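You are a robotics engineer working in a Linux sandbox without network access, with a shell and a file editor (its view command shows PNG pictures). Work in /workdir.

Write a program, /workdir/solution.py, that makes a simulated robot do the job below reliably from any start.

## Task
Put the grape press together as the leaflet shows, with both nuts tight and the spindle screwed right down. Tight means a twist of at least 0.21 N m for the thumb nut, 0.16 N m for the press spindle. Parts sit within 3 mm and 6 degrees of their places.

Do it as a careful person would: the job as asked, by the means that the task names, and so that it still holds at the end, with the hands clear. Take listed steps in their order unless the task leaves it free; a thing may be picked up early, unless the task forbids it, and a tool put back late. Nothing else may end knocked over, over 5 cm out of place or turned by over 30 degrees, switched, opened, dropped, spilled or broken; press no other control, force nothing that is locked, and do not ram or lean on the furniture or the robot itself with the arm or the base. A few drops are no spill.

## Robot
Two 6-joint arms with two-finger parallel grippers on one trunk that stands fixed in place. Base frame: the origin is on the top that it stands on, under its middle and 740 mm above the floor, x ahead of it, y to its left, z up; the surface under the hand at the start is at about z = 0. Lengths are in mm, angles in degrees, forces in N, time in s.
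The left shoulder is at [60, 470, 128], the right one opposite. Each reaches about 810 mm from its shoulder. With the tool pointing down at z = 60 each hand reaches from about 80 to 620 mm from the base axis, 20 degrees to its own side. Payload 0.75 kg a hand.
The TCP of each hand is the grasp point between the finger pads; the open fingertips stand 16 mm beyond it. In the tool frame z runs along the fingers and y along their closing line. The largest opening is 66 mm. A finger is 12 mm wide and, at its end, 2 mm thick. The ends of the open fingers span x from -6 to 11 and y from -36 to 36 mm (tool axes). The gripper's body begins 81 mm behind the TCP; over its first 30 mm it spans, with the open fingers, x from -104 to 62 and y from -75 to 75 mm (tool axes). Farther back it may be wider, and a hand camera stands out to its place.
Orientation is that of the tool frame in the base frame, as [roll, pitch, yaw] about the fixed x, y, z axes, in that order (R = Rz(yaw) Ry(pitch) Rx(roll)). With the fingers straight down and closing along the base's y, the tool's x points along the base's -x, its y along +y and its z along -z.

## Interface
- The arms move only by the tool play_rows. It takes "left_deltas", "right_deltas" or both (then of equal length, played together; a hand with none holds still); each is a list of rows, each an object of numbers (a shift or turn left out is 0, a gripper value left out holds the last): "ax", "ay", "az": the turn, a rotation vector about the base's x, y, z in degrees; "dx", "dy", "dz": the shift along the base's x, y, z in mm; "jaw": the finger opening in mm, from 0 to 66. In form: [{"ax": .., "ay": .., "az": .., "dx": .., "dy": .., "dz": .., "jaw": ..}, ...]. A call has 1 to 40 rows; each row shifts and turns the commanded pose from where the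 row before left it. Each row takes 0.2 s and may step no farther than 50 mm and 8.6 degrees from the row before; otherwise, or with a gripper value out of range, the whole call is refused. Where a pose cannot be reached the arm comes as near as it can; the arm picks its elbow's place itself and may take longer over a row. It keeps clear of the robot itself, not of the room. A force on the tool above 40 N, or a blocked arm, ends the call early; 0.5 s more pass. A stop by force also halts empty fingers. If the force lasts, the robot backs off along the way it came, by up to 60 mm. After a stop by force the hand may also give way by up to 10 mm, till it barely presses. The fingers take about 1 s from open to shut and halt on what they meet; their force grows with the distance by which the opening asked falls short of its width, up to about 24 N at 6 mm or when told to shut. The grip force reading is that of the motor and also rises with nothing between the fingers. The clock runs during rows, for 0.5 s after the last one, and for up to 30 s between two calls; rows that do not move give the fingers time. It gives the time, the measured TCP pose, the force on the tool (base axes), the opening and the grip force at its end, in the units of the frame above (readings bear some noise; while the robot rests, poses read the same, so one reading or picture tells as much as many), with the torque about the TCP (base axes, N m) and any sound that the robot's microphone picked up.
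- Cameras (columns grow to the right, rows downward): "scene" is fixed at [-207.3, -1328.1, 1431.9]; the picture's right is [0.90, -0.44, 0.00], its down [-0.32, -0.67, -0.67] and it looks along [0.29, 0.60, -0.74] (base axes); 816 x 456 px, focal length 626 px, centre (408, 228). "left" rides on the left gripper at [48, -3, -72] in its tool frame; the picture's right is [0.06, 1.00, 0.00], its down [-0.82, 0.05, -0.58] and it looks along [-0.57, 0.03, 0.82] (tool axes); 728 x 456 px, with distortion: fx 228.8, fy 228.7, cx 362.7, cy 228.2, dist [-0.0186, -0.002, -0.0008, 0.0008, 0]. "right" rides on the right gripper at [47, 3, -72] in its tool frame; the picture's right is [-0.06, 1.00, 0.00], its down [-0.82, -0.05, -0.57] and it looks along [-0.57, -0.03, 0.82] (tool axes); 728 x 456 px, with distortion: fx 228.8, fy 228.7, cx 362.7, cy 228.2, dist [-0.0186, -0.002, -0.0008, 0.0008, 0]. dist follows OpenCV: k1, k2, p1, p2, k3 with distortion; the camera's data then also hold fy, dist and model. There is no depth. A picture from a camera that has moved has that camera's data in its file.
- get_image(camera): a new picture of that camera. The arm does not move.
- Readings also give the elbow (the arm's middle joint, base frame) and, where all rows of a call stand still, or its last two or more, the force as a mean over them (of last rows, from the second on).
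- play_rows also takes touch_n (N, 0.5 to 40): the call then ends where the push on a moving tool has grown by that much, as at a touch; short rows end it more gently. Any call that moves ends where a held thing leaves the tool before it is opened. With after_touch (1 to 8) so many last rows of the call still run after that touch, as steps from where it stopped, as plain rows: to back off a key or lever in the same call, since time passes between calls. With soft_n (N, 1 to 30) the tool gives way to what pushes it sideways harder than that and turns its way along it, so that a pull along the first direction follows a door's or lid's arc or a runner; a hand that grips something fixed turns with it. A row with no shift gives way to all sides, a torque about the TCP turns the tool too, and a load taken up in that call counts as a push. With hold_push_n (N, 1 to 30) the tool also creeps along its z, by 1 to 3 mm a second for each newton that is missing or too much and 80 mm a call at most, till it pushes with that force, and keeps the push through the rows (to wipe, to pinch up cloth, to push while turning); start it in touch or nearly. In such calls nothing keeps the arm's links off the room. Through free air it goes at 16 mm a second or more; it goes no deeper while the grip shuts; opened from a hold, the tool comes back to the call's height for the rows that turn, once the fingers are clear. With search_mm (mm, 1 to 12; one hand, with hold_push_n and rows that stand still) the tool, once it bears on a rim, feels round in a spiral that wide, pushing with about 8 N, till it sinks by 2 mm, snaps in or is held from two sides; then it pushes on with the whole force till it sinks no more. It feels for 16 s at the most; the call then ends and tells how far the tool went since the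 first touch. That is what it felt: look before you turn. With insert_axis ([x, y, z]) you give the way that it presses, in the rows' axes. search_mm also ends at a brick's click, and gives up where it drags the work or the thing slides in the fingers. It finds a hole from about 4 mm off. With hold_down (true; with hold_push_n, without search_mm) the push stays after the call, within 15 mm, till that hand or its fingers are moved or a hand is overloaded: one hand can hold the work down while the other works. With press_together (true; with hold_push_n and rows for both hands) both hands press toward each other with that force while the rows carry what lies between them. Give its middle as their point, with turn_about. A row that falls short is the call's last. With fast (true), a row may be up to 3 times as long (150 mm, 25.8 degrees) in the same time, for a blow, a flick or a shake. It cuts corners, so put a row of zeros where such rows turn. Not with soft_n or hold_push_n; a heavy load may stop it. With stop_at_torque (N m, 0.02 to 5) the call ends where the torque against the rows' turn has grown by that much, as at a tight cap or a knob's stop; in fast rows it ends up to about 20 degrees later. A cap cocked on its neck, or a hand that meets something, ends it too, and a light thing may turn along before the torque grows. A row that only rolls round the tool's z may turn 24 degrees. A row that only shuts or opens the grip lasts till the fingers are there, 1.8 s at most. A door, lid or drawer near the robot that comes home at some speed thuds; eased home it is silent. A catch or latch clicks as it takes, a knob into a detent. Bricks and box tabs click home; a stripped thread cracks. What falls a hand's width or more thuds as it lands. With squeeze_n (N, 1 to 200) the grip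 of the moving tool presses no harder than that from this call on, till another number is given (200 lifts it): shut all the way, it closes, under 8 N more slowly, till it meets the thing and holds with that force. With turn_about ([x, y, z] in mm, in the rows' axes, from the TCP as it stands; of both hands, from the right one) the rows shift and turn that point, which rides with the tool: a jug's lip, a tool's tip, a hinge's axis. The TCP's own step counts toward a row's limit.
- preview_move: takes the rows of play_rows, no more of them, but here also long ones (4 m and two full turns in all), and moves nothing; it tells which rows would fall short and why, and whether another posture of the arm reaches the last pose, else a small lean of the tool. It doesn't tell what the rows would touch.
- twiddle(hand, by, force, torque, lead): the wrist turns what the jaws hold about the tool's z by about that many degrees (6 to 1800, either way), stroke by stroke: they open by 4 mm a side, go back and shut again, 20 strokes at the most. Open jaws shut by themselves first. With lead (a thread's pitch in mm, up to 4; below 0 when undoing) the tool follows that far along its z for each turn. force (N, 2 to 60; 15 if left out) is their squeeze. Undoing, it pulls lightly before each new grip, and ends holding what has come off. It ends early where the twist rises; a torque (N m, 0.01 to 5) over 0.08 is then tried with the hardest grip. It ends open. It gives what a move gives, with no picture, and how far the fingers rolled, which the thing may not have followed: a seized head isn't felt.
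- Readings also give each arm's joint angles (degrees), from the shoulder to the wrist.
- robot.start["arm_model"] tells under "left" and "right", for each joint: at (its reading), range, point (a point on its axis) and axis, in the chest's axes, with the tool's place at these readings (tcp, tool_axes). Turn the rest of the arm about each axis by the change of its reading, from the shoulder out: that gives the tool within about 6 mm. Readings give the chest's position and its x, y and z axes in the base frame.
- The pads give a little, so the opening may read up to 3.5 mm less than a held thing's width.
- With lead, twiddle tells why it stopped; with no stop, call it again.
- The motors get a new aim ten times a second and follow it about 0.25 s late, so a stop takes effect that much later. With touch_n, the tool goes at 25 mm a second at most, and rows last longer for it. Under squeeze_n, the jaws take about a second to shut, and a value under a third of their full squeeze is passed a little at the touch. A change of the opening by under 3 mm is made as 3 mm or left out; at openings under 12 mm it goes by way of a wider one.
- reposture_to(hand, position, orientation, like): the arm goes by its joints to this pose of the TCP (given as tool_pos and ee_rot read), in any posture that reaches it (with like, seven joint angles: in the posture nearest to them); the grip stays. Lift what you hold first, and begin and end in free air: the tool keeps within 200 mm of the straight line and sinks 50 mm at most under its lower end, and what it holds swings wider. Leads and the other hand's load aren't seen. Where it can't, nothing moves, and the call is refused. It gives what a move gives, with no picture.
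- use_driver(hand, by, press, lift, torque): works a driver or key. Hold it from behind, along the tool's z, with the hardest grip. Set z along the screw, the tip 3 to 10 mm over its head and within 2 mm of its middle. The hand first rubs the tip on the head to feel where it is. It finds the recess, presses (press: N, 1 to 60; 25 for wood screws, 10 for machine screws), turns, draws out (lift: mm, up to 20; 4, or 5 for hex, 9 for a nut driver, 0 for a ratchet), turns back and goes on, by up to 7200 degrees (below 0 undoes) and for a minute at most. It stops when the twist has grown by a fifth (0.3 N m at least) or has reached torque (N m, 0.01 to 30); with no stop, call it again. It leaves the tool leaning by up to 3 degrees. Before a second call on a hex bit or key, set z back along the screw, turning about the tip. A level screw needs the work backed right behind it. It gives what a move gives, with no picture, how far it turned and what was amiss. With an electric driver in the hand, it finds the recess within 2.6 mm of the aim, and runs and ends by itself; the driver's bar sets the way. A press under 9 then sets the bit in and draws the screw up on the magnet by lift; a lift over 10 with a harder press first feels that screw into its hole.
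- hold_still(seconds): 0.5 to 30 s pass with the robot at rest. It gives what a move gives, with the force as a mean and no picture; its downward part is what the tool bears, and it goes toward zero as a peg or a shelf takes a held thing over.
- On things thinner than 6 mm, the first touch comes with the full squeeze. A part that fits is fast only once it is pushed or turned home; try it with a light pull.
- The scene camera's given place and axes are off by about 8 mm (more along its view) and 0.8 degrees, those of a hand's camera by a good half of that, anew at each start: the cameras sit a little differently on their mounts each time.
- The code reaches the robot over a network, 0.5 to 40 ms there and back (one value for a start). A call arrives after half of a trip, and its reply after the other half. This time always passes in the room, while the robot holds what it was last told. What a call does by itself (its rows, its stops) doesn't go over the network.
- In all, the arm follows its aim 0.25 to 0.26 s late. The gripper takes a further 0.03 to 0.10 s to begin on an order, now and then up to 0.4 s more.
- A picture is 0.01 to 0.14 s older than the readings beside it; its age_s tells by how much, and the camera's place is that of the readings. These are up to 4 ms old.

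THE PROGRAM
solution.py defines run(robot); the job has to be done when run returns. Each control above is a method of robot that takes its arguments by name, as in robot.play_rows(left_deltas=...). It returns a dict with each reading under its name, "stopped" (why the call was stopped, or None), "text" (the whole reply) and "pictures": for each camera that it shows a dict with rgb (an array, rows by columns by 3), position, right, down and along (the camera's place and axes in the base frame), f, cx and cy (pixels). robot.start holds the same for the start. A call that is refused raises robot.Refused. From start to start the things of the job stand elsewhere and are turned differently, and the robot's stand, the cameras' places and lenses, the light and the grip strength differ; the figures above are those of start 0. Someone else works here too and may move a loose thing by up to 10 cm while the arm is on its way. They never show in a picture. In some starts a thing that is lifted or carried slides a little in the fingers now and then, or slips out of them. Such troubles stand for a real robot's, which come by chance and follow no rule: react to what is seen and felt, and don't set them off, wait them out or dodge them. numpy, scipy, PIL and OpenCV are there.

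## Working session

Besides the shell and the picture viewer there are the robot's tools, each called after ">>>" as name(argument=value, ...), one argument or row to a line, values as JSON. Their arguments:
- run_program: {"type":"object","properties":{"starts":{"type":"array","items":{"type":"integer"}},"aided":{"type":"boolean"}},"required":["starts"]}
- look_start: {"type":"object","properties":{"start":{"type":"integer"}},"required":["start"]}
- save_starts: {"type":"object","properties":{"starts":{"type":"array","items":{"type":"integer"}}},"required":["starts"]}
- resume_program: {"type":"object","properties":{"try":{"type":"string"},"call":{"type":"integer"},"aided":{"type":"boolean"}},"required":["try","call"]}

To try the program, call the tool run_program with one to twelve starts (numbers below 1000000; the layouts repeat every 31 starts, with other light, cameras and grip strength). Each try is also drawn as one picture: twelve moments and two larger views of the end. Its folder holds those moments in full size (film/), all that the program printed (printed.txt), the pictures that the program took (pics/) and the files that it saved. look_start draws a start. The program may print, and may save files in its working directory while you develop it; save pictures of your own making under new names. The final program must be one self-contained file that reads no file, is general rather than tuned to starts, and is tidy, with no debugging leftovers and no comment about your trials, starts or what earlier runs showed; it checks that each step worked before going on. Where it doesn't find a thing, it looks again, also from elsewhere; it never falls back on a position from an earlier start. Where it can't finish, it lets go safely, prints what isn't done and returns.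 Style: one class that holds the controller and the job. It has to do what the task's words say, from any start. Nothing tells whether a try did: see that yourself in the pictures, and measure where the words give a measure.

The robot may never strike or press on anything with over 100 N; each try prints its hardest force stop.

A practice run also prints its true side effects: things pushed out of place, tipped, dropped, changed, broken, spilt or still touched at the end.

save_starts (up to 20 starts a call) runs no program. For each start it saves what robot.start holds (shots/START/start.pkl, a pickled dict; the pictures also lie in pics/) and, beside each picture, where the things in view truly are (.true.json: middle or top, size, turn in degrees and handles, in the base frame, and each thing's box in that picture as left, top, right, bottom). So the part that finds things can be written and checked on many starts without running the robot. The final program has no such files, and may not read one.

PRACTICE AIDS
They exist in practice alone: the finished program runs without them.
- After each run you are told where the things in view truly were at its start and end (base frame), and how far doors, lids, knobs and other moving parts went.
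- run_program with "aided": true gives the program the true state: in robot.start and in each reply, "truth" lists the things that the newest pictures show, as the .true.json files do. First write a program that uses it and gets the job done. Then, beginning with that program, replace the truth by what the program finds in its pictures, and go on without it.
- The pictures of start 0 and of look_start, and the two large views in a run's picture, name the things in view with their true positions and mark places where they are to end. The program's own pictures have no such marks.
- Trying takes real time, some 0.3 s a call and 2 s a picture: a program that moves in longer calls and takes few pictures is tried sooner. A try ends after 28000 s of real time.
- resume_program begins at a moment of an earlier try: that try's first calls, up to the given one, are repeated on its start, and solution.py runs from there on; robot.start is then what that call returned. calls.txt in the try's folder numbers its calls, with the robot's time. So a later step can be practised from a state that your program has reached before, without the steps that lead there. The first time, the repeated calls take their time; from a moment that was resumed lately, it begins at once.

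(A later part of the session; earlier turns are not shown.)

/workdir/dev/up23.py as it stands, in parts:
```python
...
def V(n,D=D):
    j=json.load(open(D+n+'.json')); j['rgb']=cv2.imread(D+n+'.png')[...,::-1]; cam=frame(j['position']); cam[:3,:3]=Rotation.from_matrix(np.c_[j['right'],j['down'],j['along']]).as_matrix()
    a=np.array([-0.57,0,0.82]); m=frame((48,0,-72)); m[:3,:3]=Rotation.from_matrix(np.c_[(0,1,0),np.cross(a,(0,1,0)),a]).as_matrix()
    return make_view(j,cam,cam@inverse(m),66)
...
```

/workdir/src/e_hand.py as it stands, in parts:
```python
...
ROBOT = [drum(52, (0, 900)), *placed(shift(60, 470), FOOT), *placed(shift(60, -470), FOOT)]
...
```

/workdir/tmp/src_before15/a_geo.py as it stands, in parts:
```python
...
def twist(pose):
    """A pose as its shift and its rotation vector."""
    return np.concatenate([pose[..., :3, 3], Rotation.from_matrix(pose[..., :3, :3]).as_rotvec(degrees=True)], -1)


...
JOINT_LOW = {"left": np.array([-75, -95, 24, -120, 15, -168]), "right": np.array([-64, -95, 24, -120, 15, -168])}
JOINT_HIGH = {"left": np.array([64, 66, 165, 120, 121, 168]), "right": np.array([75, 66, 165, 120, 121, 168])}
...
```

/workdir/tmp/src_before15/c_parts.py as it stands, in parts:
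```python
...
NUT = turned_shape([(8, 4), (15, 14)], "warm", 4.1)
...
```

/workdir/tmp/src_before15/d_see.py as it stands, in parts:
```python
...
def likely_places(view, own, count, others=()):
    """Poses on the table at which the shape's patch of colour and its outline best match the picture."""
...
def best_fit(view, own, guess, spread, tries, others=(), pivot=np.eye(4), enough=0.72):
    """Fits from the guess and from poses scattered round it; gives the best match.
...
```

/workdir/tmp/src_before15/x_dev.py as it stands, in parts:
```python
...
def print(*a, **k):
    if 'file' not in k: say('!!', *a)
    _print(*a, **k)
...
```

>>> run_program(
  starts=[26,27,28,29,30,62,63,74,79,147],
)

```text
start 26: the program ran to its end; ended at 1824 s after 1024 calls; force stops 0; side effects: none; picture: runs/053_start26/film.png
truly, at the start (base frame, mm): grape press pan middle [247.0, -49.0, 94.0], turned 4.0 degrees; drain board middle [461.0, -245.0, 17.0], turned 3.0 degrees; oak stave middle [251.0, 225.0, 51.0], turned -103.0 degrees; oak stave middle [241.0, 181.0, 51.0], turned -103.0 degrees; oak stave middle [231.0, 136.0, 51.0], turned -103.0 degrees; oak stave middle [304.0, 213.0, 51.0], turned -103.0 degrees; oak stave middle [294.0, 168.0, 51.0], turned -103.0 degrees; oak stave middle [283.0, 124.0, 51.0], turned -103.0 degrees; oak stave middle [284.0, -226.0, 51.0], turned -95.0 degrees; oak stave middle [280.0, -272.0, 51.0], turned -95.0 degrees; oak stave middle [276.0, -318.0, 51.0], turned -95.0 degrees; oak stave middle [338.0, -231.0, 51.0], turned -95.0 degrees; oak stave middle [334.0, -277.0, 51.0], turned -95.0 degrees; oak stave middle [330.0, -323.0, 51.0], turned -95.0 degrees; basket hoop middle [475.0, 230.0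, 9.0], turned -90.0 degrees; pressing plate middle [488.0, -407.0, 43.0], turned -68.0 degrees
truly, at the end (base frame, mm): grape press pan middle [247.0, -50.0, 94.0], turned 3.0 degrees; oak stave middle [278.0, 23.0, 69.0], turned 153.0 degrees; oak stave middle [243.0, 31.0, 69.0], turned 4.0 degrees; oak stave middle [305.0, 0.0, 69.0], turned -57.0 degrees; oak stave middle [176.0, -43.0, 69.0], turned 94.0 degrees; oak stave middle [208.0, 19.0, 69.0], turned 33.0 degrees; oak stave middle [184.0, -8.0, 69.0], turned -117.0 degrees; oak stave middle [188.0, -78.0, 69.0], turned -57.0 degrees; oak stave middle [285.0, -97.0, 69.0], turned -146.0 degrees; oak stave middle [251.0, -109.0, 69.0], turned -176.0 degrees; oak stave middle [214.0, -101.0, 69.0], turned -27.0 degrees; oak stave middle [309.0, -70.0, 69.0], turned -117.0 degrees; oak stave middle [316.0, -35.0, 69.0], turned -86.0 degrees; basket hoop middle [245.0, -38.0, 109.0], turned -98.0 degrees; pressing plate middle [248.0, -40.0, 83.0], turned -20.0 degrees; press crossbar middle [247.0, -38.0, 164.0], turned 3.0 degrees
Setback: the drain board has moved.
Fitted: 1 x drain board.
Fitted: 12 x stave.
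Fitted: 1 x hoop.
Fitted: 1 x pressing plate.
Fitted: 1 x beam.
The thumb nut is tight, at 0.45 N m.
The thumb nut is tight, at 0.39 N m.
Fitted: 2 x thumb nut.
The spindle is tight, at 0.60 N m.
Fitted: 1 x spindle.
The press is put together.

start 27: the program ran to its end; ended at 1994 s after 1128 calls; force stops 0; side effects: none; picture: runs/053_start27/film.png
truly, at the start (base frame, mm): grape press pan middle [336.0, -99.0, 94.0], turned 178.0 degrees; drain board middle [525.0, -372.0, 17.0], turned 5.0 degrees; oak stave middle [301.0, 158.0, 51.0], turned -97.0 degrees; oak stave middle [296.0, 113.0, 51.0], turned -97.0 degrees; oak stave middle [290.0, 67.0, 51.0], turned -97.0 degrees; oak stave middle [355.0, 152.0, 51.0], turned -97.0 degrees; oak stave middle [349.0, 106.0, 51.0], turned -97.0 degrees; oak stave middle [344.0, 61.0, 51.0], turned -97.0 degrees; oak stave middle [294.0, -286.0, 51.0], turned -90.0 degrees; oak stave middle [293.0, -332.0, 51.0], turned -90.0 degrees; oak stave middle [293.0, -378.0, 51.0], turned -90.0 degrees; oak stave middle [348.0, -286.0, 51.0], turned -90.0 degrees; oak stave middle [347.0, -332.0, 51.0], turned -90.0 degrees; oak stave middle [347.0, -378.0, 51.0], turned -90.0 degrees; basket hoop middle [475.0, 130.0, 9.0], turned -90.0 degrees; pressing plate middle [482.0, -628.0, 43.0], turned 6.0 degrees
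truly, at the end (base frame, mm): grape press pan middle [339.0, -105.0, 94.0], turned 175.0 degrees; oak stave middle [379.0, -58.0, 69.0], turned -35.0 degrees; oak stave middle [281.0, -75.0, 69.0], turned -124.0 degrees; oak stave middle [274.0, -145.0, 69.0], turned -66.0 degrees; oak stave middle [402.0, -87.0, 69.0], turned -65.0 degrees; oak stave middle [395.0, -156.0, 69.0], turned -126.0 degrees; oak stave middle [367.0, -180.0, 69.0], turned -155.0 degrees; oak stave middle [332.0, -185.0, 69.0], turned 175.0 degrees; oak stave middle [344.0, -46.0, 69.0], turned 175.0 degrees; oak stave middle [407.0, -122.0, 69.0], turned -95.0 degrees; oak stave middle [309.0, -52.0, 69.0], turned -156.0 degrees; oak stave middle [298.0, -173.0, 69.0], turned 144.0 degrees; oak stave middle [268.0, -109.0, 69.0], turned 85.0 degrees; basket hoop middle [339.0, -115.0, 109.0], turned -103.0 degrees; pressing plate middle [339.0, -114.0, 83.0], turned 83.0 degrees; press crossbar middle [339.0, -115.0, 164.0], turned -5.0 degrees
Fitted: 1 x drain board.
Fitted: 12 x stave.
Fitted: 1 x hoop.
Fitted: 1 x pressing plate.
Fitted: 1 x beam.
The thumb nut is tight, at 0.35 N m.
Setback: the thumb nut is not seen on its thread.
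The thumb nut is tight, at 0.39 N m.
Fitted: 2 x thumb nut.
Setback: the hand cannot draw back.
The spindle is tight, at 0.65 N m.
Fitted: 1 x spindle.
The press is put together.

start 28: the program ran to its end; ended at 1701 s after 942 calls; force stops 0; side effects: none; picture: runs/053_start28/film.png
truly, at the start (base frame, mm): grape press pan middle [240.0, 50.0, 94.0], turned -176.0 degrees; drain board middle [451.0, -196.0, 17.0], turned 62.0 degrees; oak stave middle [253.0, 330.0, 51.0], turned -62.0 degrees; oak stave middle [275.0, 289.0, 51.0], turned -62.0 degrees; oak stave middle [297.0, 249.0, 51.0], turned -62.0 degrees; oak stave middle [301.0, 355.0, 51.0], turned -62.0 degrees; oak stave middle [322.0, 315.0, 51.0], turned -62.0 degrees; oak stave middle [344.0, 274.0, 51.0], turned -62.0 degrees; oak stave middle [278.0, -114.0, 51.0], turned -90.0 degrees; oak stave middle [278.0, -160.0, 51.0], turned -90.0 degrees; oak stave middle [278.0, -206.0, 51.0], turned -90.0 degrees; oak stave middle [332.0, -114.0, 51.0], turned -90.0 degrees; oak stave middle [332.0, -160.0, 51.0], turned -90.0 degrees; oak stave middle [332.0, -206.0, 51.0], turned -90.0 degrees; basket hoop middle [472.0, 341.0, 9.0], turned -90.0 degrees; pressing plate middle [582.0, -374.0, 43.0], turned 6.0 degrees
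truly, at the end (base frame, mm): grape press pan middle [241.0, 53.0, 94.0], turned -175.0 degrees; oak stave middle [272.0, 106.0, 69.0], turned 155.0 degrees; oak stave middle [179.0, 71.0, 69.0], turned -114.0 degrees; oak stave middle [202.0, 99.0, 69.0], turned -145.0 degrees; oak stave middle [312.0, 48.0, 69.0], turned -85.0 degrees; oak stave middle [236.0, 112.0, 69.0], turned 6.0 degrees; oak stave middle [300.0, 82.0, 69.0], turned -54.0 degrees; oak stave middle [185.0, 2.0, 69.0], turned -55.0 degrees; oak stave middle [248.0, -28.0, 69.0], turned -175.0 degrees; oak stave middle [213.0, -22.0, 69.0], turned 155.0 degrees; oak stave middle [306.0, 13.0, 69.0], turned -115.0 degrees; oak stave middle [283.0, -15.0, 69.0], turned 35.0 degrees; oak stave middle [173.0, 36.0, 69.0], turned 95.0 degrees; basket hoop middle [244.0, 41.0, 109.0], turned -120.0 degrees; pressing plate middle [244.0, 43.0, 83.0], turned 115.0 degrees; press crossbar middle [242.0, 42.0, 164.0], turned -175.0 degrees
Fitted: 1 x drain board.
Fitted: 12 x stave.
Fitted: 1 x hoop.
Fitted: 1 x pressing plate.
Fitted: 1 x beam.
The thumb nut is tight, at 0.37 N m.
Setback: a place is out of reach.
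The thumb nut is tight, at 0.41 N m.
Fitted: 2 x thumb nut.
The spindle is tight, at 0.50 N m.
Fitted: 1 x spindle.
The press is put together.

start 29: the program ran to its end; ended at 1708 s after 914 calls; force stops 0; side effects: none; picture: runs/053_start29/film.png
truly, at the start (base frame, mm): grape press pan middle [242.0, 80.0, 94.0], turned 2.0 degrees; drain board middle [416.0, -147.0, 17.0], turned -176.0 degrees; oak stave middle [164.0, 346.0, 51.0], turned -82.0 degrees; oak stave middle [170.0, 301.0, 51.0], turned -82.0 degrees; oak stave middle [177.0, 255.0, 51.0], turned -82.0 degrees; oak stave middle [217.0, 354.0, 51.0], turned -82.0 degrees; oak stave middle [224.0, 309.0, 51.0], turned -82.0 degrees; oak stave middle [230.0, 263.0, 51.0], turned -82.0 degrees; oak stave middle [172.0, -153.0, 51.0], turned -77.0 degrees; oak stave middle [182.0, -197.0, 51.0], turned -77.0 degrees; oak stave middle [192.0, -242.0, 51.0], turned -77.0 degrees; oak stave middle [224.0, -140.0, 51.0], turned -77.0 degrees; oak stave middle [235.0, -185.0, 51.0], turned -77.0 degrees; oak stave middle [245.0, -230.0, 51.0], turned -77.0 degrees; basket hoop middle [403.0, 332.0, 9.0], turned -82.0 degrees; pressing plate middle [519.0, -322.0, 43.0], turned 169.0 degrees
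truly, at the end (base frame, mm): grape press pan middle [243.0, 85.0, 94.0], turned 3.0 degrees; oak stave middle [204.0, 155.0, 69.0], turned 33.0 degrees; oak stave middle [274.0, 158.0, 69.0], turned -27.0 degrees; oak stave middle [300.0, 133.0, 69.0], turned -57.0 degrees; oak stave middle [172.0, 92.0, 69.0], turned -87.0 degrees; oak stave middle [239.0, 166.0, 69.0], turned 3.0 degrees; oak stave middle [180.0, 127.0, 69.0], turned -117.0 degrees; oak stave middle [304.0, 64.0, 69.0], turned -117.0 degrees; oak stave middle [280.0, 37.0, 69.0], turned -147.0 degrees; oak stave middle [211.0, 33.0, 69.0], turned 153.0 degrees; oak stave middle [183.0, 58.0, 69.0], turned -58.0 degrees; oak stave middle [245.0, 25.0, 69.0], turned -177.0 degrees; oak stave middle [312.0, 99.0, 69.0], turned -87.0 degrees; basket hoop middle [242.0, 95.0, 109.0], turned -101.0 degrees; pressing plate middle [243.0, 98.0, 83.0], turned -112.0 degrees; press crossbar middle [242.0, 95.0, 164.0], turned 3.0 degrees
Setback: the drain board has moved.
Fitted: 1 x drain board.
Fitted: 12 x stave.
Fitted: 1 x hoop.
Fitted: 1 x pressing plate.
Fitted: 1 x beam.
Setback: the thumb nut is not seen on its thread.
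The thumb nut is tight, at 0.46 N m.
The thumb nut is tight, at 0.34 N m.
Fitted: 2 x thumb nut.
The spindle is tight, at 0.64 N m.
Fitted: 1 x spindle.
The press is put together.

start 30: the program ran to its end; ended at 1907 s after 1109 calls; force stops 0; side effects: none; picture: runs/053_start30/film.png
truly, at the start (base frame, mm): grape press pan middle [402.0, -24.0, 94.0], turned -98.0 degrees; drain board middle [512.0, -257.0, 17.0], turned -21.0 degrees; oak stave middle [264.0, 261.0, 51.0], turned -92.0 degrees; oak stave middle [263.0, 215.0, 51.0], turned -92.0 degrees; oak stave middle [261.0, 169.0, 51.0], turned -92.0 degrees; oak stave middle [318.0, 259.0, 51.0], turned -92.0 degrees; oak stave middle [317.0, 213.0, 51.0], turned -92.0 degrees; oak stave middle [315.0, 167.0, 51.0], turned -92.0 degrees; oak stave middle [310.0, -222.0, 51.0], turned -93.0 degrees; oak stave middle [308.0, -268.0, 51.0], turned -93.0 degrees; oak stave middle [306.0, -314.0, 51.0], turned -93.0 degrees; oak stave middle [364.0, -224.0, 51.0], turned -93.0 degrees; oak stave middle [362.0, -270.0, 51.0], turned -93.0 degrees; oak stave middle [360.0, -316.0, 51.0], turned -93.0 degrees; basket hoop middle [490.0, 268.0, 9.0], turned -96.0 degrees; pressing plate middle [562.0, -422.0, 43.0], turned 15.0 degrees
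truly, at the end (base frame, mm): grape press pan middle [403.0, -25.0, 94.0], turned -98.0 degrees; oak stave middle [359.0, 17.0, 69.0], turned -128.0 degrees; oak stave middle [344.0, -16.0, 69.0], turned -99.0 degrees; oak stave middle [388.0, 38.0, 69.0], turned 21.0 degrees; oak stave middle [423.0, 43.0, 69.0], turned 172.0 degrees; oak stave middle [371.0, -81.0, 69.0], turned 142.0 degrees; oak stave middle [348.0, -53.0, 69.0], turned -68.0 degrees; oak stave middle [404.0, -95.0, 69.0], turned 172.0 degrees; oak stave middle [440.0, -92.0, 69.0], turned -158.0 degrees; basket hoop middle [413.0, -28.0, 109.0], turned 162.0 degrees; pressing plate middle [412.0, -26.0, 83.0], turned 67.0 degrees; press crossbar middle [414.0, -26.0, 164.0], turned -98.0 degrees; thumb nut middle [430.0, 87.0, 175.0], turned -23.0 degrees; thumb nut middle [397.0, -140.0, 175.0], turned -156.0 degrees; press spindle middle [414.0, -26.0, 167.0], turned -158.0 degrees; spindle holder middle [285.0, -415.0, 30.0], turned -90.0 degrees
Fitted: 1 x drain board.
Fitted: 12 x stave.
Fitted: 1 x hoop.
Fitted: 1 x pressing plate.
Fitted: 1 x beam.
Setback: the fingers did not get round the thumb nut.
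The thumb nut is tight, at 0.44 N m.
Setback: the fingers did not get round the thumb nut.
The thumb nut is tight, at 0.38 N m.
Fitted: 2 x thumb nut.
Setback: the spindle has moved.
The spindle is tight, at 0.57 N m.
Fitted: 1 x spindle.
The press is put together.

start 62: the program ran to its end; ended at 2099 s after 1132 calls; force stops 0; side effects: none; picture: runs/053_start62/film.png
truly, at the start (base frame, mm): grape press pan middle [370.0, -117.0, 94.0], turned -95.0 degrees; drain board middle [478.0, -384.0, 17.0], turned 18.0 degrees; oak stave middle [191.0, 150.0, 51.0], turned -55.0 degrees; oak stave middle [218.0, 112.0, 51.0], turned -55.0 degrees; oak stave middle [244.0, 75.0, 51.0], turned -55.0 degrees; oak stave middle [235.0, 181.0, 51.0], turned -55.0 degrees; oak stave middle [262.0, 143.0, 51.0], turned -55.0 degrees; oak stave middle [288.0, 106.0, 51.0], turned -55.0 degrees; oak stave middle [293.0, -326.0, 51.0], turned -78.0 degrees; oak stave middle [303.0, -370.0, 51.0], turned -78.0 degrees; oak stave middle [313.0, -415.0, 51.0], turned -78.0 degrees; oak stave middle [346.0, -314.0, 51.0], turned -78.0 degrees; oak stave middle [356.0, -359.0, 51.0], turned -78.0 degrees; oak stave middle [366.0, -404.0, 51.0], turned -78.0 degrees; basket hoop middle [458.0, 128.0, 9.0], turned -90.0 degrees; pressing plate middle [428.0, -632.0, 43.0], turned 34.0 degrees
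truly, at the end (base frame, mm): grape press pan middle [370.0, -119.0, 94.0], turned -98.0 degrees; oak stave middle [372.0, -190.0, 69.0], turned 172.0 degrees; oak stave middle [355.0, -55.0, 69.0], turned -157.0 degrees; oak stave middle [408.0, -185.0, 69.0], turned 23.0 degrees; oak stave middle [391.0, -51.0, 69.0], turned -7.0 degrees; oak stave middle [312.0, -111.0, 69.0], turned -98.0 degrees; oak stave middle [316.0, -147.0, 69.0], turned -68.0 degrees; oak stave middle [450.0, -129.0, 69.0], turned -98.0 degrees; oak stave middle [436.0, -163.0, 69.0], turned -128.0 degrees; oak stave middle [446.0, -94.0, 69.0], turned -68.0 degrees; oak stave middle [424.0, -65.0, 69.0], turned -38.0 degrees; oak stave middle [338.0, -175.0, 69.0], turned -38.0 degrees; oak stave middle [326.0, -78.0, 69.0], turned 53.0 degrees; basket hoop middle [383.0, -120.0, 109.0], turned -170.0 degrees; pressing plate middle [382.0, -119.0, 83.0], turned 103.0 degrees; press crossbar middle [382.0, -121.0, 164.0], turned 82.0 degrees
Fitted: 1 x drain board.
Fitted: 12 x stave.
Fitted: 1 x hoop.
Fitted: 1 x pressing plate.
Fitted: 1 x beam.
The thumb nut is tight, at 0.44 N m.
Setback: the thumb nut has moved.
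The thumb nut is tight, at 0.38 N m.
Fitted: 2 x thumb nut.
The spindle is tight, at 0.56 N m.
Fitted: 1 x spindle.
The press is put together.

start 63: the program ran to its end; ended at 1954 s after 1007 calls; force stops 0; side effects: none; picture: runs/053_start63/film.png
truly, at the start (base frame, mm): grape press pan middle [374.0, -125.0, 94.0], turned 82.0 degrees; drain board middle [425.0, -418.0, 17.0], turned 122.0 degrees; oak stave middle [193.0, 156.0, 51.0], turned -75.0 degrees; oak stave middle [205.0, 112.0, 51.0], turned -75.0 degrees; oak stave middle [217.0, 67.0, 51.0], turned -75.0 degrees; oak stave middle [245.0, 170.0, 51.0], turned -75.0 degrees; oak stave middle [257.0, 126.0, 51.0], turned -75.0 degrees; oak stave middle [269.0, 82.0, 51.0], turned -75.0 degrees; oak stave middle [243.0, -315.0, 51.0], turned -87.0 degrees; oak stave middle [245.0, -361.0, 51.0], turned -87.0 degrees; oak stave middle [248.0, -407.0, 51.0], turned -87.0 degrees; oak stave middle [297.0, -312.0, 51.0], turned -87.0 degrees; oak stave middle [299.0, -358.0, 51.0], turned -87.0 degrees; oak stave middle [302.0, -404.0, 51.0], turned -87.0 degrees; basket hoop middle [458.0, 133.0, 9.0], turned 9.0 degrees; pressing plate middle [458.0, -614.0, 43.0], turned -178.0 degrees
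truly, at the end (base frame, mm): grape press pan middle [373.0, -131.0, 94.0], turned 79.0 degrees; oak stave middle [316.0, -181.0, 69.0], turned 139.0 degrees; oak stave middle [339.0, -62.0, 69.0], turned -161.0 degrees; oak stave middle [309.0, -82.0, 69.0], turned -131.0 degrees; oak stave middle [294.0, -116.0, 69.0], turned -101.0 degrees; oak stave middle [408.0, -76.0, 69.0], turned -41.0 degrees; oak stave middle [384.0, -195.0, 69.0], turned 18.0 degrees; oak stave middle [414.0, -175.0, 69.0], turned -131.0 degrees; oak stave middle [296.0, -151.0, 69.0], turned -71.0 degrees; oak stave middle [348.0, -198.0, 69.0], turned 169.0 degrees; oak stave middle [428.0, -106.0, 69.0], turned 109.0 degrees; oak stave middle [431.0, -142.0, 69.0], turned -101.0 degrees; oak stave middle [376.0, -60.0, 69.0], turned -12.0 degrees; basket hoop middle [362.0, -128.0, 109.0], turned 67.0 degrees; pressing plate middle [362.0, -126.0, 83.0], turned -113.0 degrees; press crossbar middle [361.0, -130.0, 164.0], turned 79.0 degrees
Fitted: 1 x drain board.
Fitted: 12 x stave.
Fitted: 1 x hoop.
Fitted: 1 x pressing plate.
Fitted: 1 x beam.
The thumb nut is tight, at 0.40 N m.
The thumb nut is tight, at 0.38 N m.
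Fitted: 2 x thumb nut.
Setback: the spindle has moved.
Setback: the spindle slipped out of the fingers.
The spindle is tight, at 0.54 N m.
Fitted: 1 x spindle.
The press is put together.

start 74: the program ran to its end; ended at 1010 s after 653 calls; force stops 0; side effects: none; picture: runs/053_start74/film.png
truly, at the start (base frame, mm): grape press pan middle [340.0, -76.0, 94.0], turned -5.0 degrees; drain board middle [364.0, -360.0, 17.0], turned 109.0 degrees; oak stave middle [174.0, 215.0, 51.0], turned -93.0 degrees; oak stave middle [172.0, 169.0, 51.0], turned -93.0 degrees; oak stave middle [170.0, 123.0, 51.0], turned -93.0 degrees; oak stave middle [228.0, 213.0, 51.0], turned -93.0 degrees; oak stave middle [226.0, 167.0, 51.0], turned -93.0 degrees; oak stave middle [224.0, 121.0, 51.0], turned -93.0 degrees; oak stave middle [161.0, -269.0, 51.0], turned -79.0 degrees; oak stave middle [169.0, -315.0, 51.0], turned -79.0 degrees; oak stave middle [178.0, -360.0, 51.0], turned -79.0 degrees; oak stave middle [214.0, -259.0, 51.0], turned -79.0 degrees; oak stave middle [223.0, -305.0, 51.0], turned -79.0 degrees; oak stave middle [231.0, -350.0, 51.0], turned -79.0 degrees; basket hoop middle [420.0, 195.0, 9.0], turned -102.0 degrees; pressing plate middle [520.0, -512.0, 43.0], turned 85.0 degrees
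truly, at the end (base frame, mm): grape press pan middle [340.0, -76.0, 94.0], turned -5.0 degrees; oak stave middle [283.0, -26.0, 69.0], turned -125.0 degrees; oak stave middle [272.0, -60.0, 69.0], turned -95.0 degrees; oak stave middle [404.0, -35.0, 69.0], turned -64.0 degrees; oak stave middle [347.0, 4.0, 69.0], turned -4.0 degrees; oak stave middle [311.0, -3.0, 69.0], turned 26.0 degrees; oak stave middle [381.0, -8.0, 69.0], turned -35.0 degrees; oak stave middle [371.0, -128.0, 69.0], turned -155.0 degrees; oak stave middle [336.0, -135.0, 69.0], turned 175.0 degrees; oak stave middle [278.0, -95.0, 69.0], turned 115.0 degrees; oak stave middle [399.0, -105.0, 69.0], turned -124.0 degrees; oak stave middle [302.0, -123.0, 69.0], turned 146.0 degrees; oak stave middle [411.0, -71.0, 69.0], turned -94.0 degrees; basket hoop middle [343.0, -67.0, 109.0], turned -48.0 degrees; pressing plate middle [342.0, -65.0, 83.0], turned 141.0 degrees; press crossbar middle [340.0, -66.0, 164.0], turned -5.0 degrees
Fitted: 1 x drain board.
Fitted: 12 x stave.
Fitted: 1 x hoop.
Fitted: 1 x pressing plate.
Fitted: 1 x beam.
Setback: the thumb nut has moved.
Setback: no grasp takes the thumb nut to its place.
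Setback: no grasp takes the thumb nut to its place.
Setback: no grasp takes the thumb nut to its place.
Setback: no grasp takes the thumb nut to its place.
Setback: no grasp takes the thumb nut to its place.
Setback: no grasp takes the thumb nut to its place.
Setback: no grasp takes the thumb nut to its place.
Setback: no grasp takes the thumb nut to its place.
Setback: no grasp takes the thumb nut to its place.
Setback: no grasp takes the thumb nut to its place.
Setback: no grasp takes the thumb nut to its place.
Setback: no grasp takes the thumb nut to its place.
Giving up: a step was tried too often.
Not fitted: thumb nut, spindle.

start 79: the program ran to its end; ended at 1796 s after 970 calls; force stops 1, the hardest at 40 N; side effects: none; picture: runs/053_start79/film.png
truly, at the start (base frame, mm): grape press pan middle [351.0, -33.0, 94.0], turned -86.0 degrees; drain board middle [416.0, -255.0, 17.0], turned -92.0 degrees; oak stave middle [277.0, 261.0, 51.0], turned -99.0 degrees; oak stave middle [270.0, 216.0, 51.0], turned -99.0 degrees; oak stave middle [263.0, 170.0, 51.0], turned -99.0 degrees; oak stave middle [331.0, 253.0, 51.0], turned -99.0 degrees; oak stave middle [324.0, 208.0, 51.0], turned -99.0 degrees; oak stave middle [317.0, 162.0, 51.0], turned -99.0 degrees; oak stave middle [185.0, -218.0, 51.0], turned -90.0 degrees; oak stave middle [185.0, -264.0, 51.0], turned -90.0 degrees; oak stave middle [185.0, -310.0, 51.0], turned -90.0 degrees; oak stave middle [239.0, -218.0, 51.0], turned -90.0 degrees; oak stave middle [239.0, -264.0, 51.0], turned -90.0 degrees; oak stave middle [239.0, -310.0, 51.0], turned -90.0 degrees; basket hoop middle [469.0, 222.0, 9.0], turned -82.0 degrees; pressing plate middle [572.0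, -441.0, 43.0], turned 30.0 degrees
truly, at the end (base frame, mm): grape press pan middle [352.0, -31.0, 94.0], turned -84.0 degrees; oak stave middle [294.0, -38.0, 69.0], turned -84.0 degrees; oak stave middle [355.0, 40.0, 69.0], turned 6.0 degrees; oak stave middle [299.0, -2.0, 69.0], turned -114.0 degrees; oak stave middle [322.0, 27.0, 69.0], turned 36.0 degrees; oak stave middle [335.0, -94.0, 69.0], turned 156.0 degrees; oak stave middle [307.0, -71.0, 69.0], turned -54.0 degrees; oak stave middle [371.0, -100.0, 69.0], turned -173.0 degrees; basket hoop middle [364.0, -29.0, 109.0], turned -171.0 degrees; pressing plate middle [364.0, -28.0, 83.0], turned 93.0 degrees; press crossbar middle [364.0, -31.0, 164.0], turned 96.0 degrees; thumb nut middle [376.0, -144.0, 175.0], turned 9.0 degrees; thumb nut middle [351.0, 84.0, 175.0], turned -65.0 degrees; press spindle middle [364.0, -31.0, 167.0], turned 179.0 degrees; spindle holder middle [285.0, -415.0, 30.0], turned -90.0 degrees; stave holder middle [212.0, -264.0, 13.0], turned -90.0 degrees
Fitted: 1 x drain board.
Fitted: 12 x stave.
Fitted: 1 x hoop.
Fitted: 1 x pressing plate.
Fitted: 1 x beam.
Setback: the fingers did not get round the thumb nut.
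The thumb nut is tight, at 0.39 N m.
The thumb nut is tight, at 0.30 N m.
Fitted: 2 x thumb nut.
Setback: the fingers did not get round the spindle.
The spindle is tight, at 0.52 N m.
Fitted: 1 x spindle.
The press is put together.

start 147: the program ran to its end; ended at 2093 s after 1194 calls; force stops 0; side effects: none; picture: runs/053_start147/film.png
truly, at the start (base frame, mm): grape press pan middle [290.0, -142.0, 94.0], turned -178.0 degrees; drain board middle [509.0, -231.0, 17.0], turned 173.0 degrees; oak stave middle [237.0, 196.0, 51.0], turned -90.0 degrees; oak stave middle [236.0, 150.0, 51.0], turned -90.0 degrees; oak stave middle [236.0, 104.0, 51.0], turned -90.0 degrees; oak stave middle [291.0, 196.0, 51.0], turned -90.0 degrees; oak stave middle [290.0, 150.0, 51.0], turned -90.0 degrees; oak stave middle [290.0, 104.0, 51.0], turned -90.0 degrees; oak stave middle [273.0, -309.0, 51.0], turned -91.0 degrees; oak stave middle [272.0, -355.0, 51.0], turned -91.0 degrees; oak stave middle [271.0, -401.0, 51.0], turned -91.0 degrees; oak stave middle [327.0, -311.0, 51.0], turned -91.0 degrees; oak stave middle [326.0, -357.0, 51.0], turned -91.0 degrees; oak stave middle [325.0, -403.0, 51.0], turned -91.0 degrees; basket hoop middle [447.0, 112.0, 9.0], turned 25.0 degrees; pressing plate middle [511.0, -449.0, 43.0], turned -96.0 degrees
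truly, at the end (base frame, mm): grape press pan middle [287.0, -142.0, 94.0], turned -177.0 degrees; oak stave middle [346.0, -115.0, 69.0], turned -56.0 degrees; oak stave middle [226.0, -122.0, 69.0], turned -117.0 degrees; oak stave middle [229.0, -192.0, 69.0], turned -57.0 degrees; oak stave middle [358.0, -150.0, 69.0], turned -85.0 degrees; oak stave middle [327.0, -212.0, 69.0], turned -147.0 degrees; oak stave middle [218.0, -157.0, 69.0], turned -87.0 degrees; oak stave middle [319.0, -91.0, 69.0], turned -27.0 degrees; oak stave middle [292.0, -223.0, 69.0], turned -177.0 degrees; oak stave middle [249.0, -94.0, 69.0], turned -147.0 degrees; oak stave middle [257.0, -216.0, 69.0], turned 153.0 degrees; oak stave middle [284.0, -84.0, 69.0], turned -177.0 degrees; oak stave middle [351.0, -185.0, 69.0], turned 64.0 degrees; basket hoop middle [289.0, -152.0, 109.0], turned 47.0 degrees; pressing plate middle [288.0, -154.0, 83.0], turned -48.0 degrees; press crossbar middle [288.0, -153.0, 164.0], turned -177.0 degrees
Setback: the drain board did not come free.
Fitted: 1 x drain board.
Fitted: 12 x stave.
Fitted: 1 x hoop.
Fitted: 1 x pressing plate.
Fitted: 1 x beam.
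Setback: the arm was stopped on its way.
Setback: the thumb nut does not sit in its place.
Setback: the fingers did not get round the thumb nut.
Setback: the fingers did not get round the thumb nut.
Setback: the fingers slid off the thumb nut.
Setback: the fingers slid off the thumb nut.
Setback: the thumb nut is not seen on its thread.
Setback: the fingers slid off the thumb nut.
Setback: the fingers slid off the thumb nut.
Setback: the thumb nut is not seen on its thread.
Setback: the fingers slid off the thumb nut.
Setback: the thumb nut does not screw down.
Giving up: a step was tried too often.
Not fitted: thumb nut, spindle.
```

```bash
cd /workdir; ls runs/053_start74 runs/053_start74/film; ls runs/053_start74/pics | tail -14 | tr '\n' ' '; tail -22 runs/053_start74/calls.txt | cut -c1-170
```

```text
runs/053_start74:
calls.txt
film
film.png
pics
printed.txt
solution.py

runs/053_start74/film:
00_0s.png
01_44s.png
02_75s.png
03_141s.png
04_203s.png
05_252s.png
06_348s.png
07_429s.png
08_593s.png
09_814s.png
10_905s.png
11_1010s.png
688_left.json 688_left.png 691_left.json 691_left.png 693_left.json 693_left.png 696_left.json 696_left.png 698_left.json 698_left.png 700_left.json 700_left.png 702_left.json 702_left.png 632 956.4 s play_rows
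633 958.2 s play_rows
634 958.2 s get_image
635 964.4 s play_rows
636 970.0 s play_rows
637 970.0 s get_image
638 971.4 s play_rows
639 972.3 s play_rows
640 972.3 s get_image
641 973.4 s play_rows
642 973.4 s get_image
643 976.0 s play_rows
644 976.9 s play_rows
645 976.9 s get_image
646 982.5 s play_rows
647 982.5 s get_image
648 988.7 s play_rows
649 988.7 s get_image
650 991.5 s play_rows
651 991.5 s get_image
652 1009.0 s play_rows
653 1009.8 s play_rows
```

View /workdir/runs/053_start74/film.png

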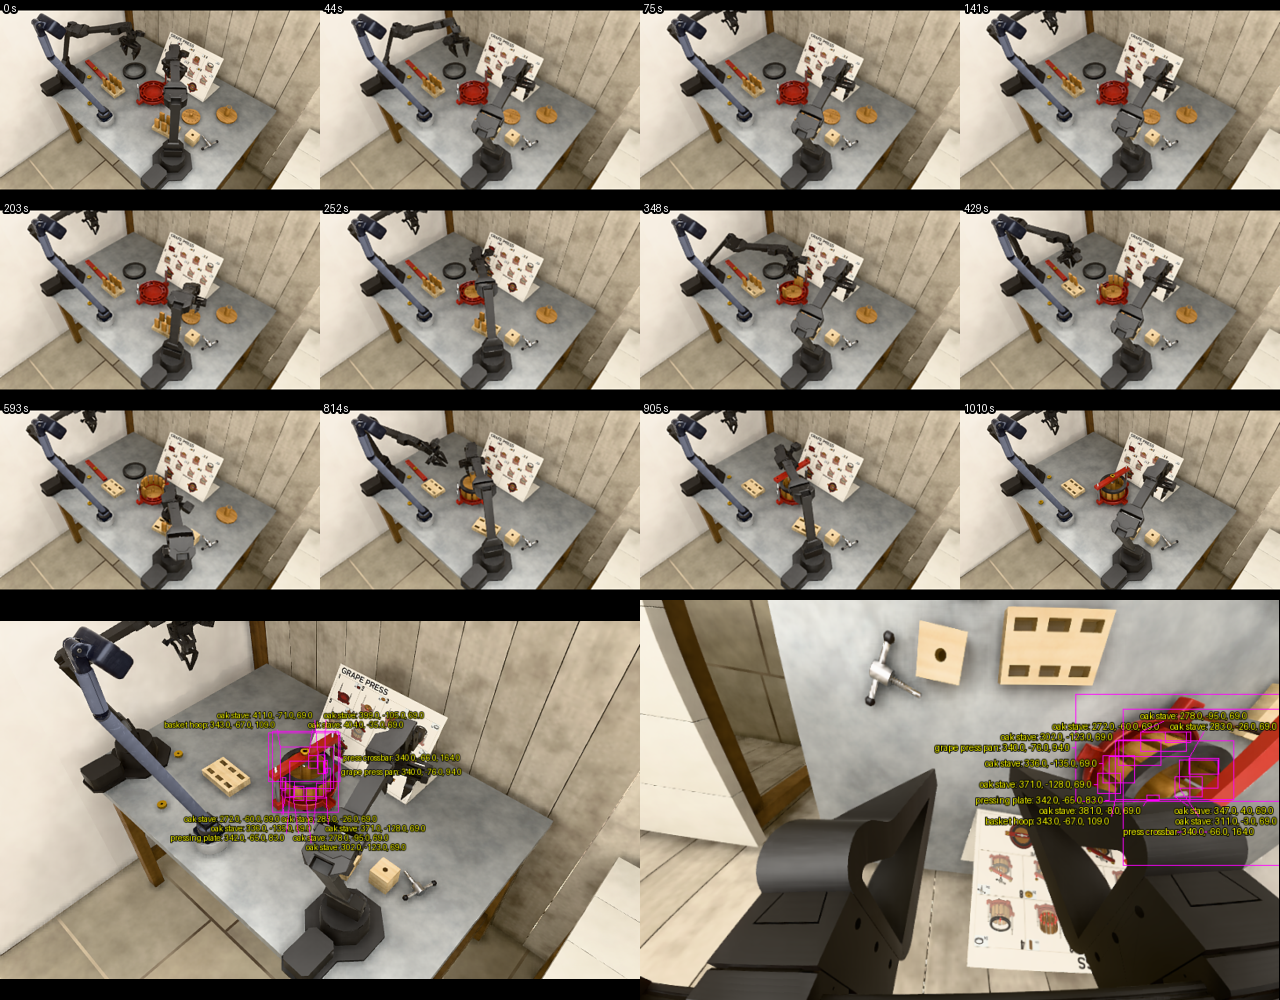

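View /workdir/runs/053_start147/film.png

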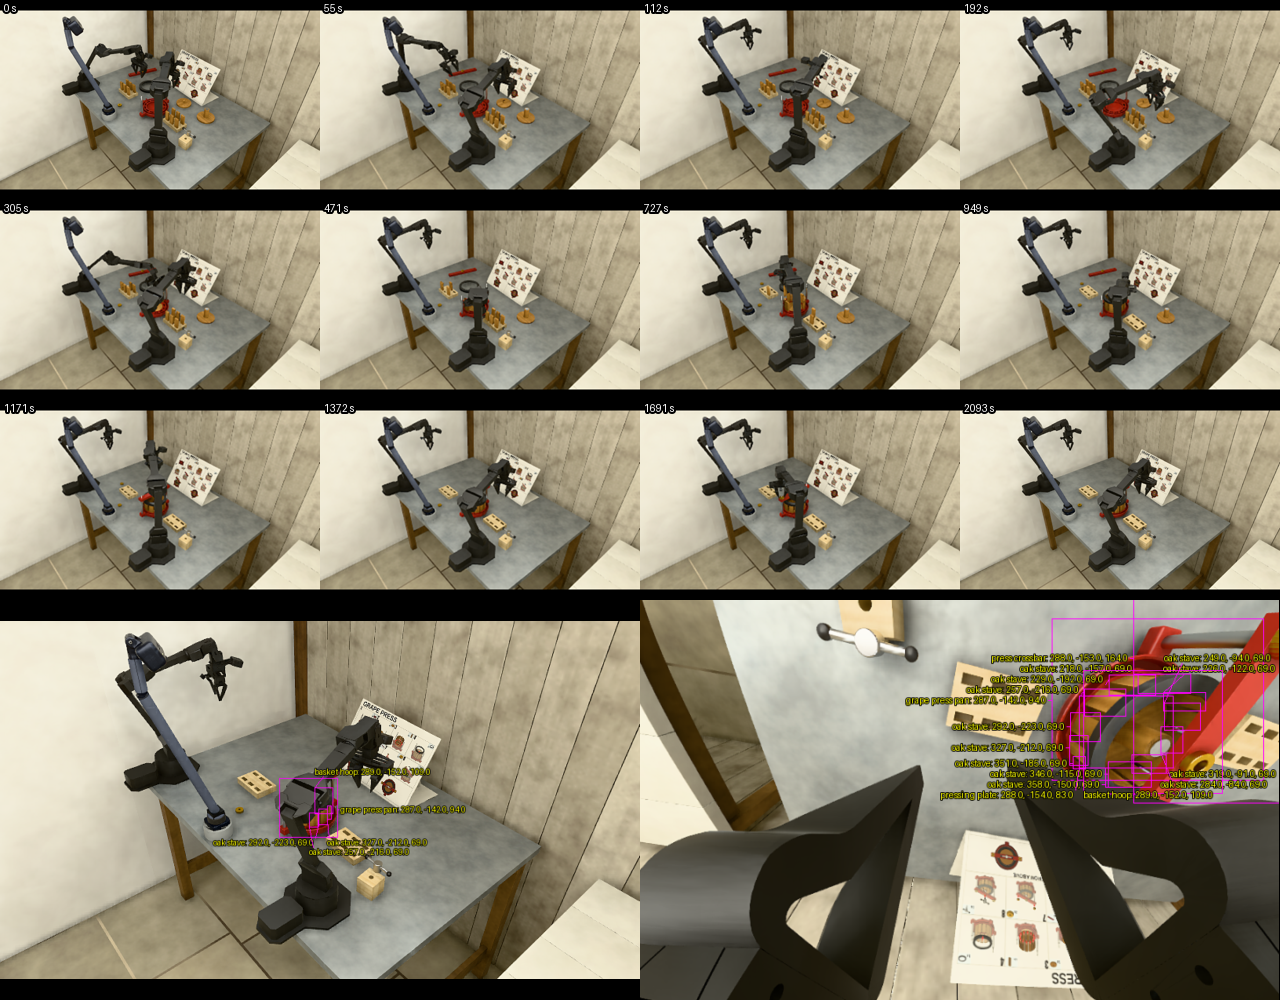

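```bash
cd /workdir/dev; cat > n74.py <<'E'
from up23 import *
import os
D='/workdir/runs/053_start74/pics/'
for n in sorted(f[:-4] for f in os.listdir(D) if f.endswith('left.png'))[-4:]:
    v=V(n,D); print(n,[(twist(r.pose)[:3],round(r.match,2)) for g in likely_places(v,NUT,3) for r in [best_fit(v,NUT,g,(15,15,3,1,1,10),3)] if r.pose is not None])
print(JOINT_LOW,JOINT_HIGH); print([(twist(s[0]),s[1]) for s in ROBOT]); print([(twist(g.pose),g.width,g.cost) for g in NUT.grasps][:8],len(NUT.grasps))
D='/workdir/runs/053_start147/pics/'; ns=sorted((f[:-4] for f in os.listdir(D) if f.endswith('.png')),key=lambda n:int(n.split('_')[0])); print(ns[-62:])
E
python n74.py; grep -n "NUT" ../src/e_hand.py; grep -n "def grasps_round\|def round_grasps" -A22 ../src/e_hand.py | head -60
```

```text
696_left [(array([-19.7, 215.2,  -2. ]), np.float64(0.83)), (array([163.4,  92.5,   0.2]), np.float64(0.31)), (array([-105.9,  365.6,    0.5]), np.float64(0.26))]
698_left [(array([-20.1, 208. ,  -2. ]), np.float64(0.8)), (array([230.1,  98.3,   0. ]), np.float64(0.46)), (array([161.1, 103.4,   0.6]), np.float64(0.37))]
700_left [(array([-17.7, 214.7,  -1.6]), np.float64(0.74)), (array([ 146.5, -283.8,    0.6]), np.float64(0.41)), (array([-30.9, 552.1,  -0.3]), np.float64(0.33))]
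702_left [(array([-17.2, 215.6,  -1.8]), np.float64(0.71)), (array([-57.6, -38.9,   0.4]), np.float64(0.47)), (array([-66.8, -92.7,   0.9]), np.float64(0.47))]
{'left': array([ -75,  -95,   24, -120,   15, -168]), 'right': array([ -64,  -95,   24, -120,   15, -168])} {'left': array([ 64,  66, 165, 120, 121, 168]), 'right': array([ 75,  66, 165, 120, 121, 168])}
[(array([  0.,   0., 450.,   0.,   0.,   0.]), array([ 52.,  52., 450.])), (array([ 60., 470.,  60.,   0.,   0.,   0.]), array([92., 92., 60.])), (array([ 60. , 470. ,  82.5,   0. ,   0. ,   0. ]), array([82. , 82. , 82.5])), (array([ 60., 470.,  12.,   0.,   0.,   0.]), array([104.,  43.,  12.])), (array([ 60., 470.,  12.,   0.,   0.,  45.]), array([104.,  43.,  12.])), (array([ 60., 470.,  12.,   0.,   0.,  90.]), array([104.,  43.,  12.])), (array([ 60., 470.,  12.,   0.,   0., 135.]), array([104.,  43.,  12.])), (array([  60., -470.,   60.,    0.,    0.,    0.]), array([92., 92., 60.])), (array([  60. , -470. ,   82.5,    0. ,    0. ,    0. ]), array([82. , 82. , 82.5])), (array([  60., -470.,   12.,    0.,    0.,    0.]), array([104.,  43.,  12.])), (array([  60., -470.,   12.,    0.,    0.,   45.]), array([104.,  43.,  12.])), (array([  60., -470.,   12.,    0.,    0.,   90.]), array([104.,  43.,  12.])), (array([  60., -470.,   12.,    0.,    0.,  135.]), array([104.,  43.,  12.]))]
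[(array([  3.5,   0. ,  20. ,   0. , 180. ,   0. ]), 30, 0.0), (array([  1.7,   0. ,  21.4,   0. , 170. ,   0. ]), 30, 0.5), (array([ -0.1,   0. ,  22.3,   0. , 160. ,   0. ]), 30, 1.0), (array([ -2. ,   0. ,  22.6,   0. , 150. ,   0. ]), 30, 1.5), (array([ -4.1,   0. ,  22.2,   0. , 138. ,   0. ]), 30, 2.1), (array([   5.5,    0. ,   20.2,   -0. , -168. ,   -0. ]), 30, 0.8999999999999999), (array([   7.3,    0. ,   19.6,   -0. , -156. ,   -0. ]), 30, 1.5), (array([   8.7,    0. ,   18.4,   -0. , -144. ,   -0. ]), 30, 2.1)] 11
['915_left', '922_left', '925_left', '929_right', '932_right', '935_left', '938_right', '940_right', '942_right', '945_left', '948_right', '955_right', '964_left', '966_left', '968_left', '970_left', '974_right', '977_left', '979_left', '981_left', '983_left', '987_right', '996_left', '998_left', '1000_left', '1002_left', '1005_right', '1010_right', '1022_right', '1024_right', '1033_right', '1050_right', '1056_right', '1058_right', '1062_right', '1073_right', '1078_right', '1088_right', '1093_right', '1095_right', '1098_right', '1108_right', '1112_right', '1123_right', '1128_right', '1130_right', '1133_right', '1145_right', '1150_right', '1153_right', '1170_right', '1175_right', '1180_right', '1186_right', '1191_right', '1196_right', '1202_right', '1207_right', '1212_right', '1221_right', '1244_right', '1251_right']
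83:NUT.grasps = leaning(0, 0, 4, 30, LEANS) + leaning(0, 0, 4, 30, (3, 6), cost=3)
91:NUT.thread = Record(start=176, seat=NUT_SEAT, pitch=1.25, turns=6, grip=6.8, slack=1.8, width=30, opening=40, lift=0, tight=0.21)
137:         ("left", "thumb nut", NUT), ("left", "thumb nut", NUT), ("right", "pressing plate", PLATE),
```

```bash
cd /workdir; sed -n 1,122p src/e_hand.py
```

```text
# ---------------------------------------------------------------- the hand and its grasps
# Balls are rows of a centre and a radius.

PAD, TIPS = np.array([3.5, 0, 10]), np.array([2.5, 0, 16])   # the middle of the pads and of their ends, in the tool frame
CAMERA, WIDE = np.array([48, 0, -72]), 66.0
FINGER_SECTIONS = np.array([(-70, -22, 22, 9, 28), (-45, -30, 28, 6, 25), (-20, -15, 17, 3, 16), (0, -7, 12.5, 1, 8),
                            (16, -2, 9.5, 0, 2.2)])   # at each z: from x, to x, from y, to y
BODY = np.array([(x, y, -92, 13) for x in (-17, 17) for y in range(-68, 69, 17)]
                + [(x, y, -104, 21) for x in (-50, -72, -94) for y in (-12, 12)]
                + [(52, 0, -86, 17), (62, 0, -108, 24), (-45, 0, -135, 32), (0, 0, -135, 45), (0, 0, -190, 42)], float)
FOREARM_BALLS = np.array([(x, 0, 0, 36) for x in range(0, 300, 40)], float)
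FOOT = [drum(92, (0, 120)), drum(82, (0, 165))] + [box((-104, 104), (-43, 43), (0, 24), about(2, turn)) for turn in (0, 45, 90, 135)]
ROBOT = [drum(52, (0, 900)), *placed(shift(60, 470), FOOT), *placed(shift(60, -470), FOOT)]


@cache
def hand_balls(gap):
    """The hand, with a margin that grows toward the wrist."""
    balls = []
    for z in (16, 10, 3, -5, -14, -24, -35, -46, -58, -70):
        x0, x1, y0, y1 = (np.interp(z, FINGER_SECTIONS[:, 0], column) for column in FINGER_SECTIONS.T[1:])
        balls += [(x, side * (gap / 2 + y), z, 0)
                  for x, y, side in product(np.linspace(x0, x1, 2 + int((x1 - x0) / 14)), (y0, y1), (-1, 1))]
    balls = np.vstack([balls, BODY])
    balls[:, 3] += np.clip(-0.05 * balls[:, 2], 0, 5)
    return balls


def hand_solids(gap):
    return [box((-115, 75), (-82, 82), (-190, -75))] + [
        box((x0, x1), (-gap / 2 - y, gap / 2 + y), z) for x0, x1, y, z in ((-30, 28, 28, (-75, -20)), (-15, 17, 16, (-20, 0)),
                                                                          (-7, 13, 8, (0, 16)))]


def skin(solids):
    """Balls of no radius along the solids' outer lines."""
    balls = []
    for pose, (x, y, z), bore in solids:
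        edges = [circle(x, height)[::2] for height in np.linspace(-z, z, 2 + int(z / 7))] if bore is not None else [
            rectangle(x, y, -z)[::2], rectangle(x, y, z)[::2], uprights(x, y, (-z, z))[::4]]
        balls.append(carry(pose, np.vstack(edges)[:, :3]))
    return np.pad(np.vstack(balls), ((0, 0), (0, 1)))


def room(poses, balls, solids, table=True):
    """For each pose, how far the balls that ride on it are from the solids and from the table."""
    points = carry(poses, balls[:, :3])
    nearest = gaps(points.reshape(-1, 3), solids).reshape(points.shape[:-1])
    return ((np.minimum(nearest, points[..., 2]) if table else nearest) - balls[:, 3]).min(-1)


def fits_in(own, pose, others):
    """Whether a shape can be at this pose among the other solids, given how roughly they are known."""
    return bool(room(pose, skin(own.solids), [*others, *ROBOT], table=False) > -9)


def grasp(point, width, yaw=0, lean=0, roll=0, cost=0.0):
    """The pads' middle at a point of a part, with the hand rolled across the closing line and then leaning about it."""
    return Record(pose=shift(*point) @ pointing(yaw) @ about(0, roll) @ about(1, -lean) @ shift(*-PAD), width=width,
                  cost=cost + abs(lean) / 20 + (lean < 0) * 0.3)


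def leaning(x, y, tips, width, leans, yaw=0, cost=0.0):
    """Grasps whose fingertips reach down to the height tips."""
    return [grasp((x, y, tips + 6 * (np.cos(np.radians(lean)) + np.sin(np.radians(abs(lean))))), width, yaw, lean, cost=cost)
            for lean in leans]


LEANS = (0, 10, 20, 30, 42, -12, -24, -36, -46)
MAKESHIFT = 7   # the cost of a grasp that holds a part too loosely to fit it, and only serves to move it out of a corner
# At a lean of about -28 the hand's camera looks along a stave and cannot see it tip.
STAVE.grasps = (leaning(0, 0, 71, 12, (*LEANS[:6], -17, -42)) + leaning(0, 0, 78, 12, (0, 10), cost=1.5)
                + leaning(0, 0, 71, 12, (-24, -34), cost=2.5) + leaning(0, 0, 68, 12, (48, 60, -48, -60), cost=1.0)
                + leaning(0, 0, 73, 28, (*LEANS[:6], -19, -36), 90, cost=1.0) + leaning(0, 0, 73, 28, (-27,), 90, cost=3.5)
                + leaning(0, -4, 68, 28, (48, 60), 90, cost=1.0) + leaning(0, 4, 68, 28, (-48, -60), 90, cost=1.0))
DRAIN.grasps = leaning(0, 0, 16, 17, LEANS)
PLATE.grasps = leaning(0, 0, 60, 34, LEANS)
HOOP.grasps = leaning(0, 74.6, 9.5, 19, LEANS) + leaning(0, -74.6, 9.5, 19, LEANS)
BEAM.grasps = leaning(0, 0, 4, 32, (*LEANS, 25, 36))
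BEAM.grasps += [hold for yaw in (30, 60, 120, 150) for hold in leaning(0, 0, 20, 28, LEANS[:4], yaw, MAKESHIFT)]
NUT.grasps = leaning(0, 0, 4, 30, LEANS) + leaning(0, 0, 4, 30, (3, 6), cost=3)
# The spindle is taken by its bar. The grasps on its shank serve to move it out of a corner.
SPINDLE.grasps = [grasp((0, -26 - abs(lean) / 10, BAR_HEIGHT), 9, yaw, lean, side * roll, cost=(yaw < 0) * 0.7 + abs(lean) / 12)
                  for yaw, lean, roll, side in product((90, -90), (0, 18, -18), (52, 66, 90, 115, 128), (-1, 1))]
SPINDLE.grasps += [grasp((0, 0, 38), 11.5, yaw, side * lean)
                   for lean, yaw, side in product((90, 112, 130, 142), (0, -20, 20, -38, 38), (-1, 1))]
# Threads: the heights at which a part begins to screw and is down; the fingertips' height on it, with its slack; the width at
# which it is turned; how far the fingers open and lift between strokes; and the twist in N m at which it is tight.
NUT.thread = Record(start=176, seat=NUT_SEAT, pitch=1.25, turns=6, grip=6.8, slack=1.8, width=30, opening=40, lift=0, tight=0.21)
SPINDLE.thread = Record(start=139.5, seat=SPINDLE_SEAT, pitch=2.0, turns=7, grip=65, slack=4, width=26, opening=45, lift=24, tight=0.16)
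STOP_TWIST = 0.48   # more than it takes to run the spindle right down


def camera_on(target, distance, turn):
    """The tool pose with this turn from which the camera sees the target well above the fingers."""
    return shift(*(target - carry(turn, CAMERA + distance * np.array([-0.12, 0, 1])))) @ turn


def symmetries(own):
    """The turns that leave a shape as it was."""
    turns = [about(2, turn) for turn in range(0, 360, own.period or 15)]
    return turns + [turn @ shift(z=90) @ about(0, 180) for turn in turns if own is STAVE]


def target(base, seat, depth):
    """A place for a part: its seat on a base (None: the table) and how deep it enters there."""
    return Record(base=base, seat=seat, depth=depth)


def seat_of(place):
    return place.seat if place.base is None else place.base.pose @ place.seat


# Views of the pan for the calibration: swing, lean and roll of the hand, and the camera's distance.
PAN_VIEWS = ((0, 15, 0, 330), (-40, 25, 60, 330), (0, 15, 120, 310), (0, 35, 0, 360), (40, 25, -60, 330), (0, 15, -120, 310),
             (0, 0, -20, 290), (60, 25, 0, 340), (-60, 25, 20, 340), (0, 10, 75, 300), (0, 10, -75, 300), (0, 25, 0, 420))


Setback = RuntimeError   # a step went wrong; it may be tried again
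BEND_TO_LIFT, BEND_TO_LOWER = 53, 38   # of the elbow, for the heavy beam
```

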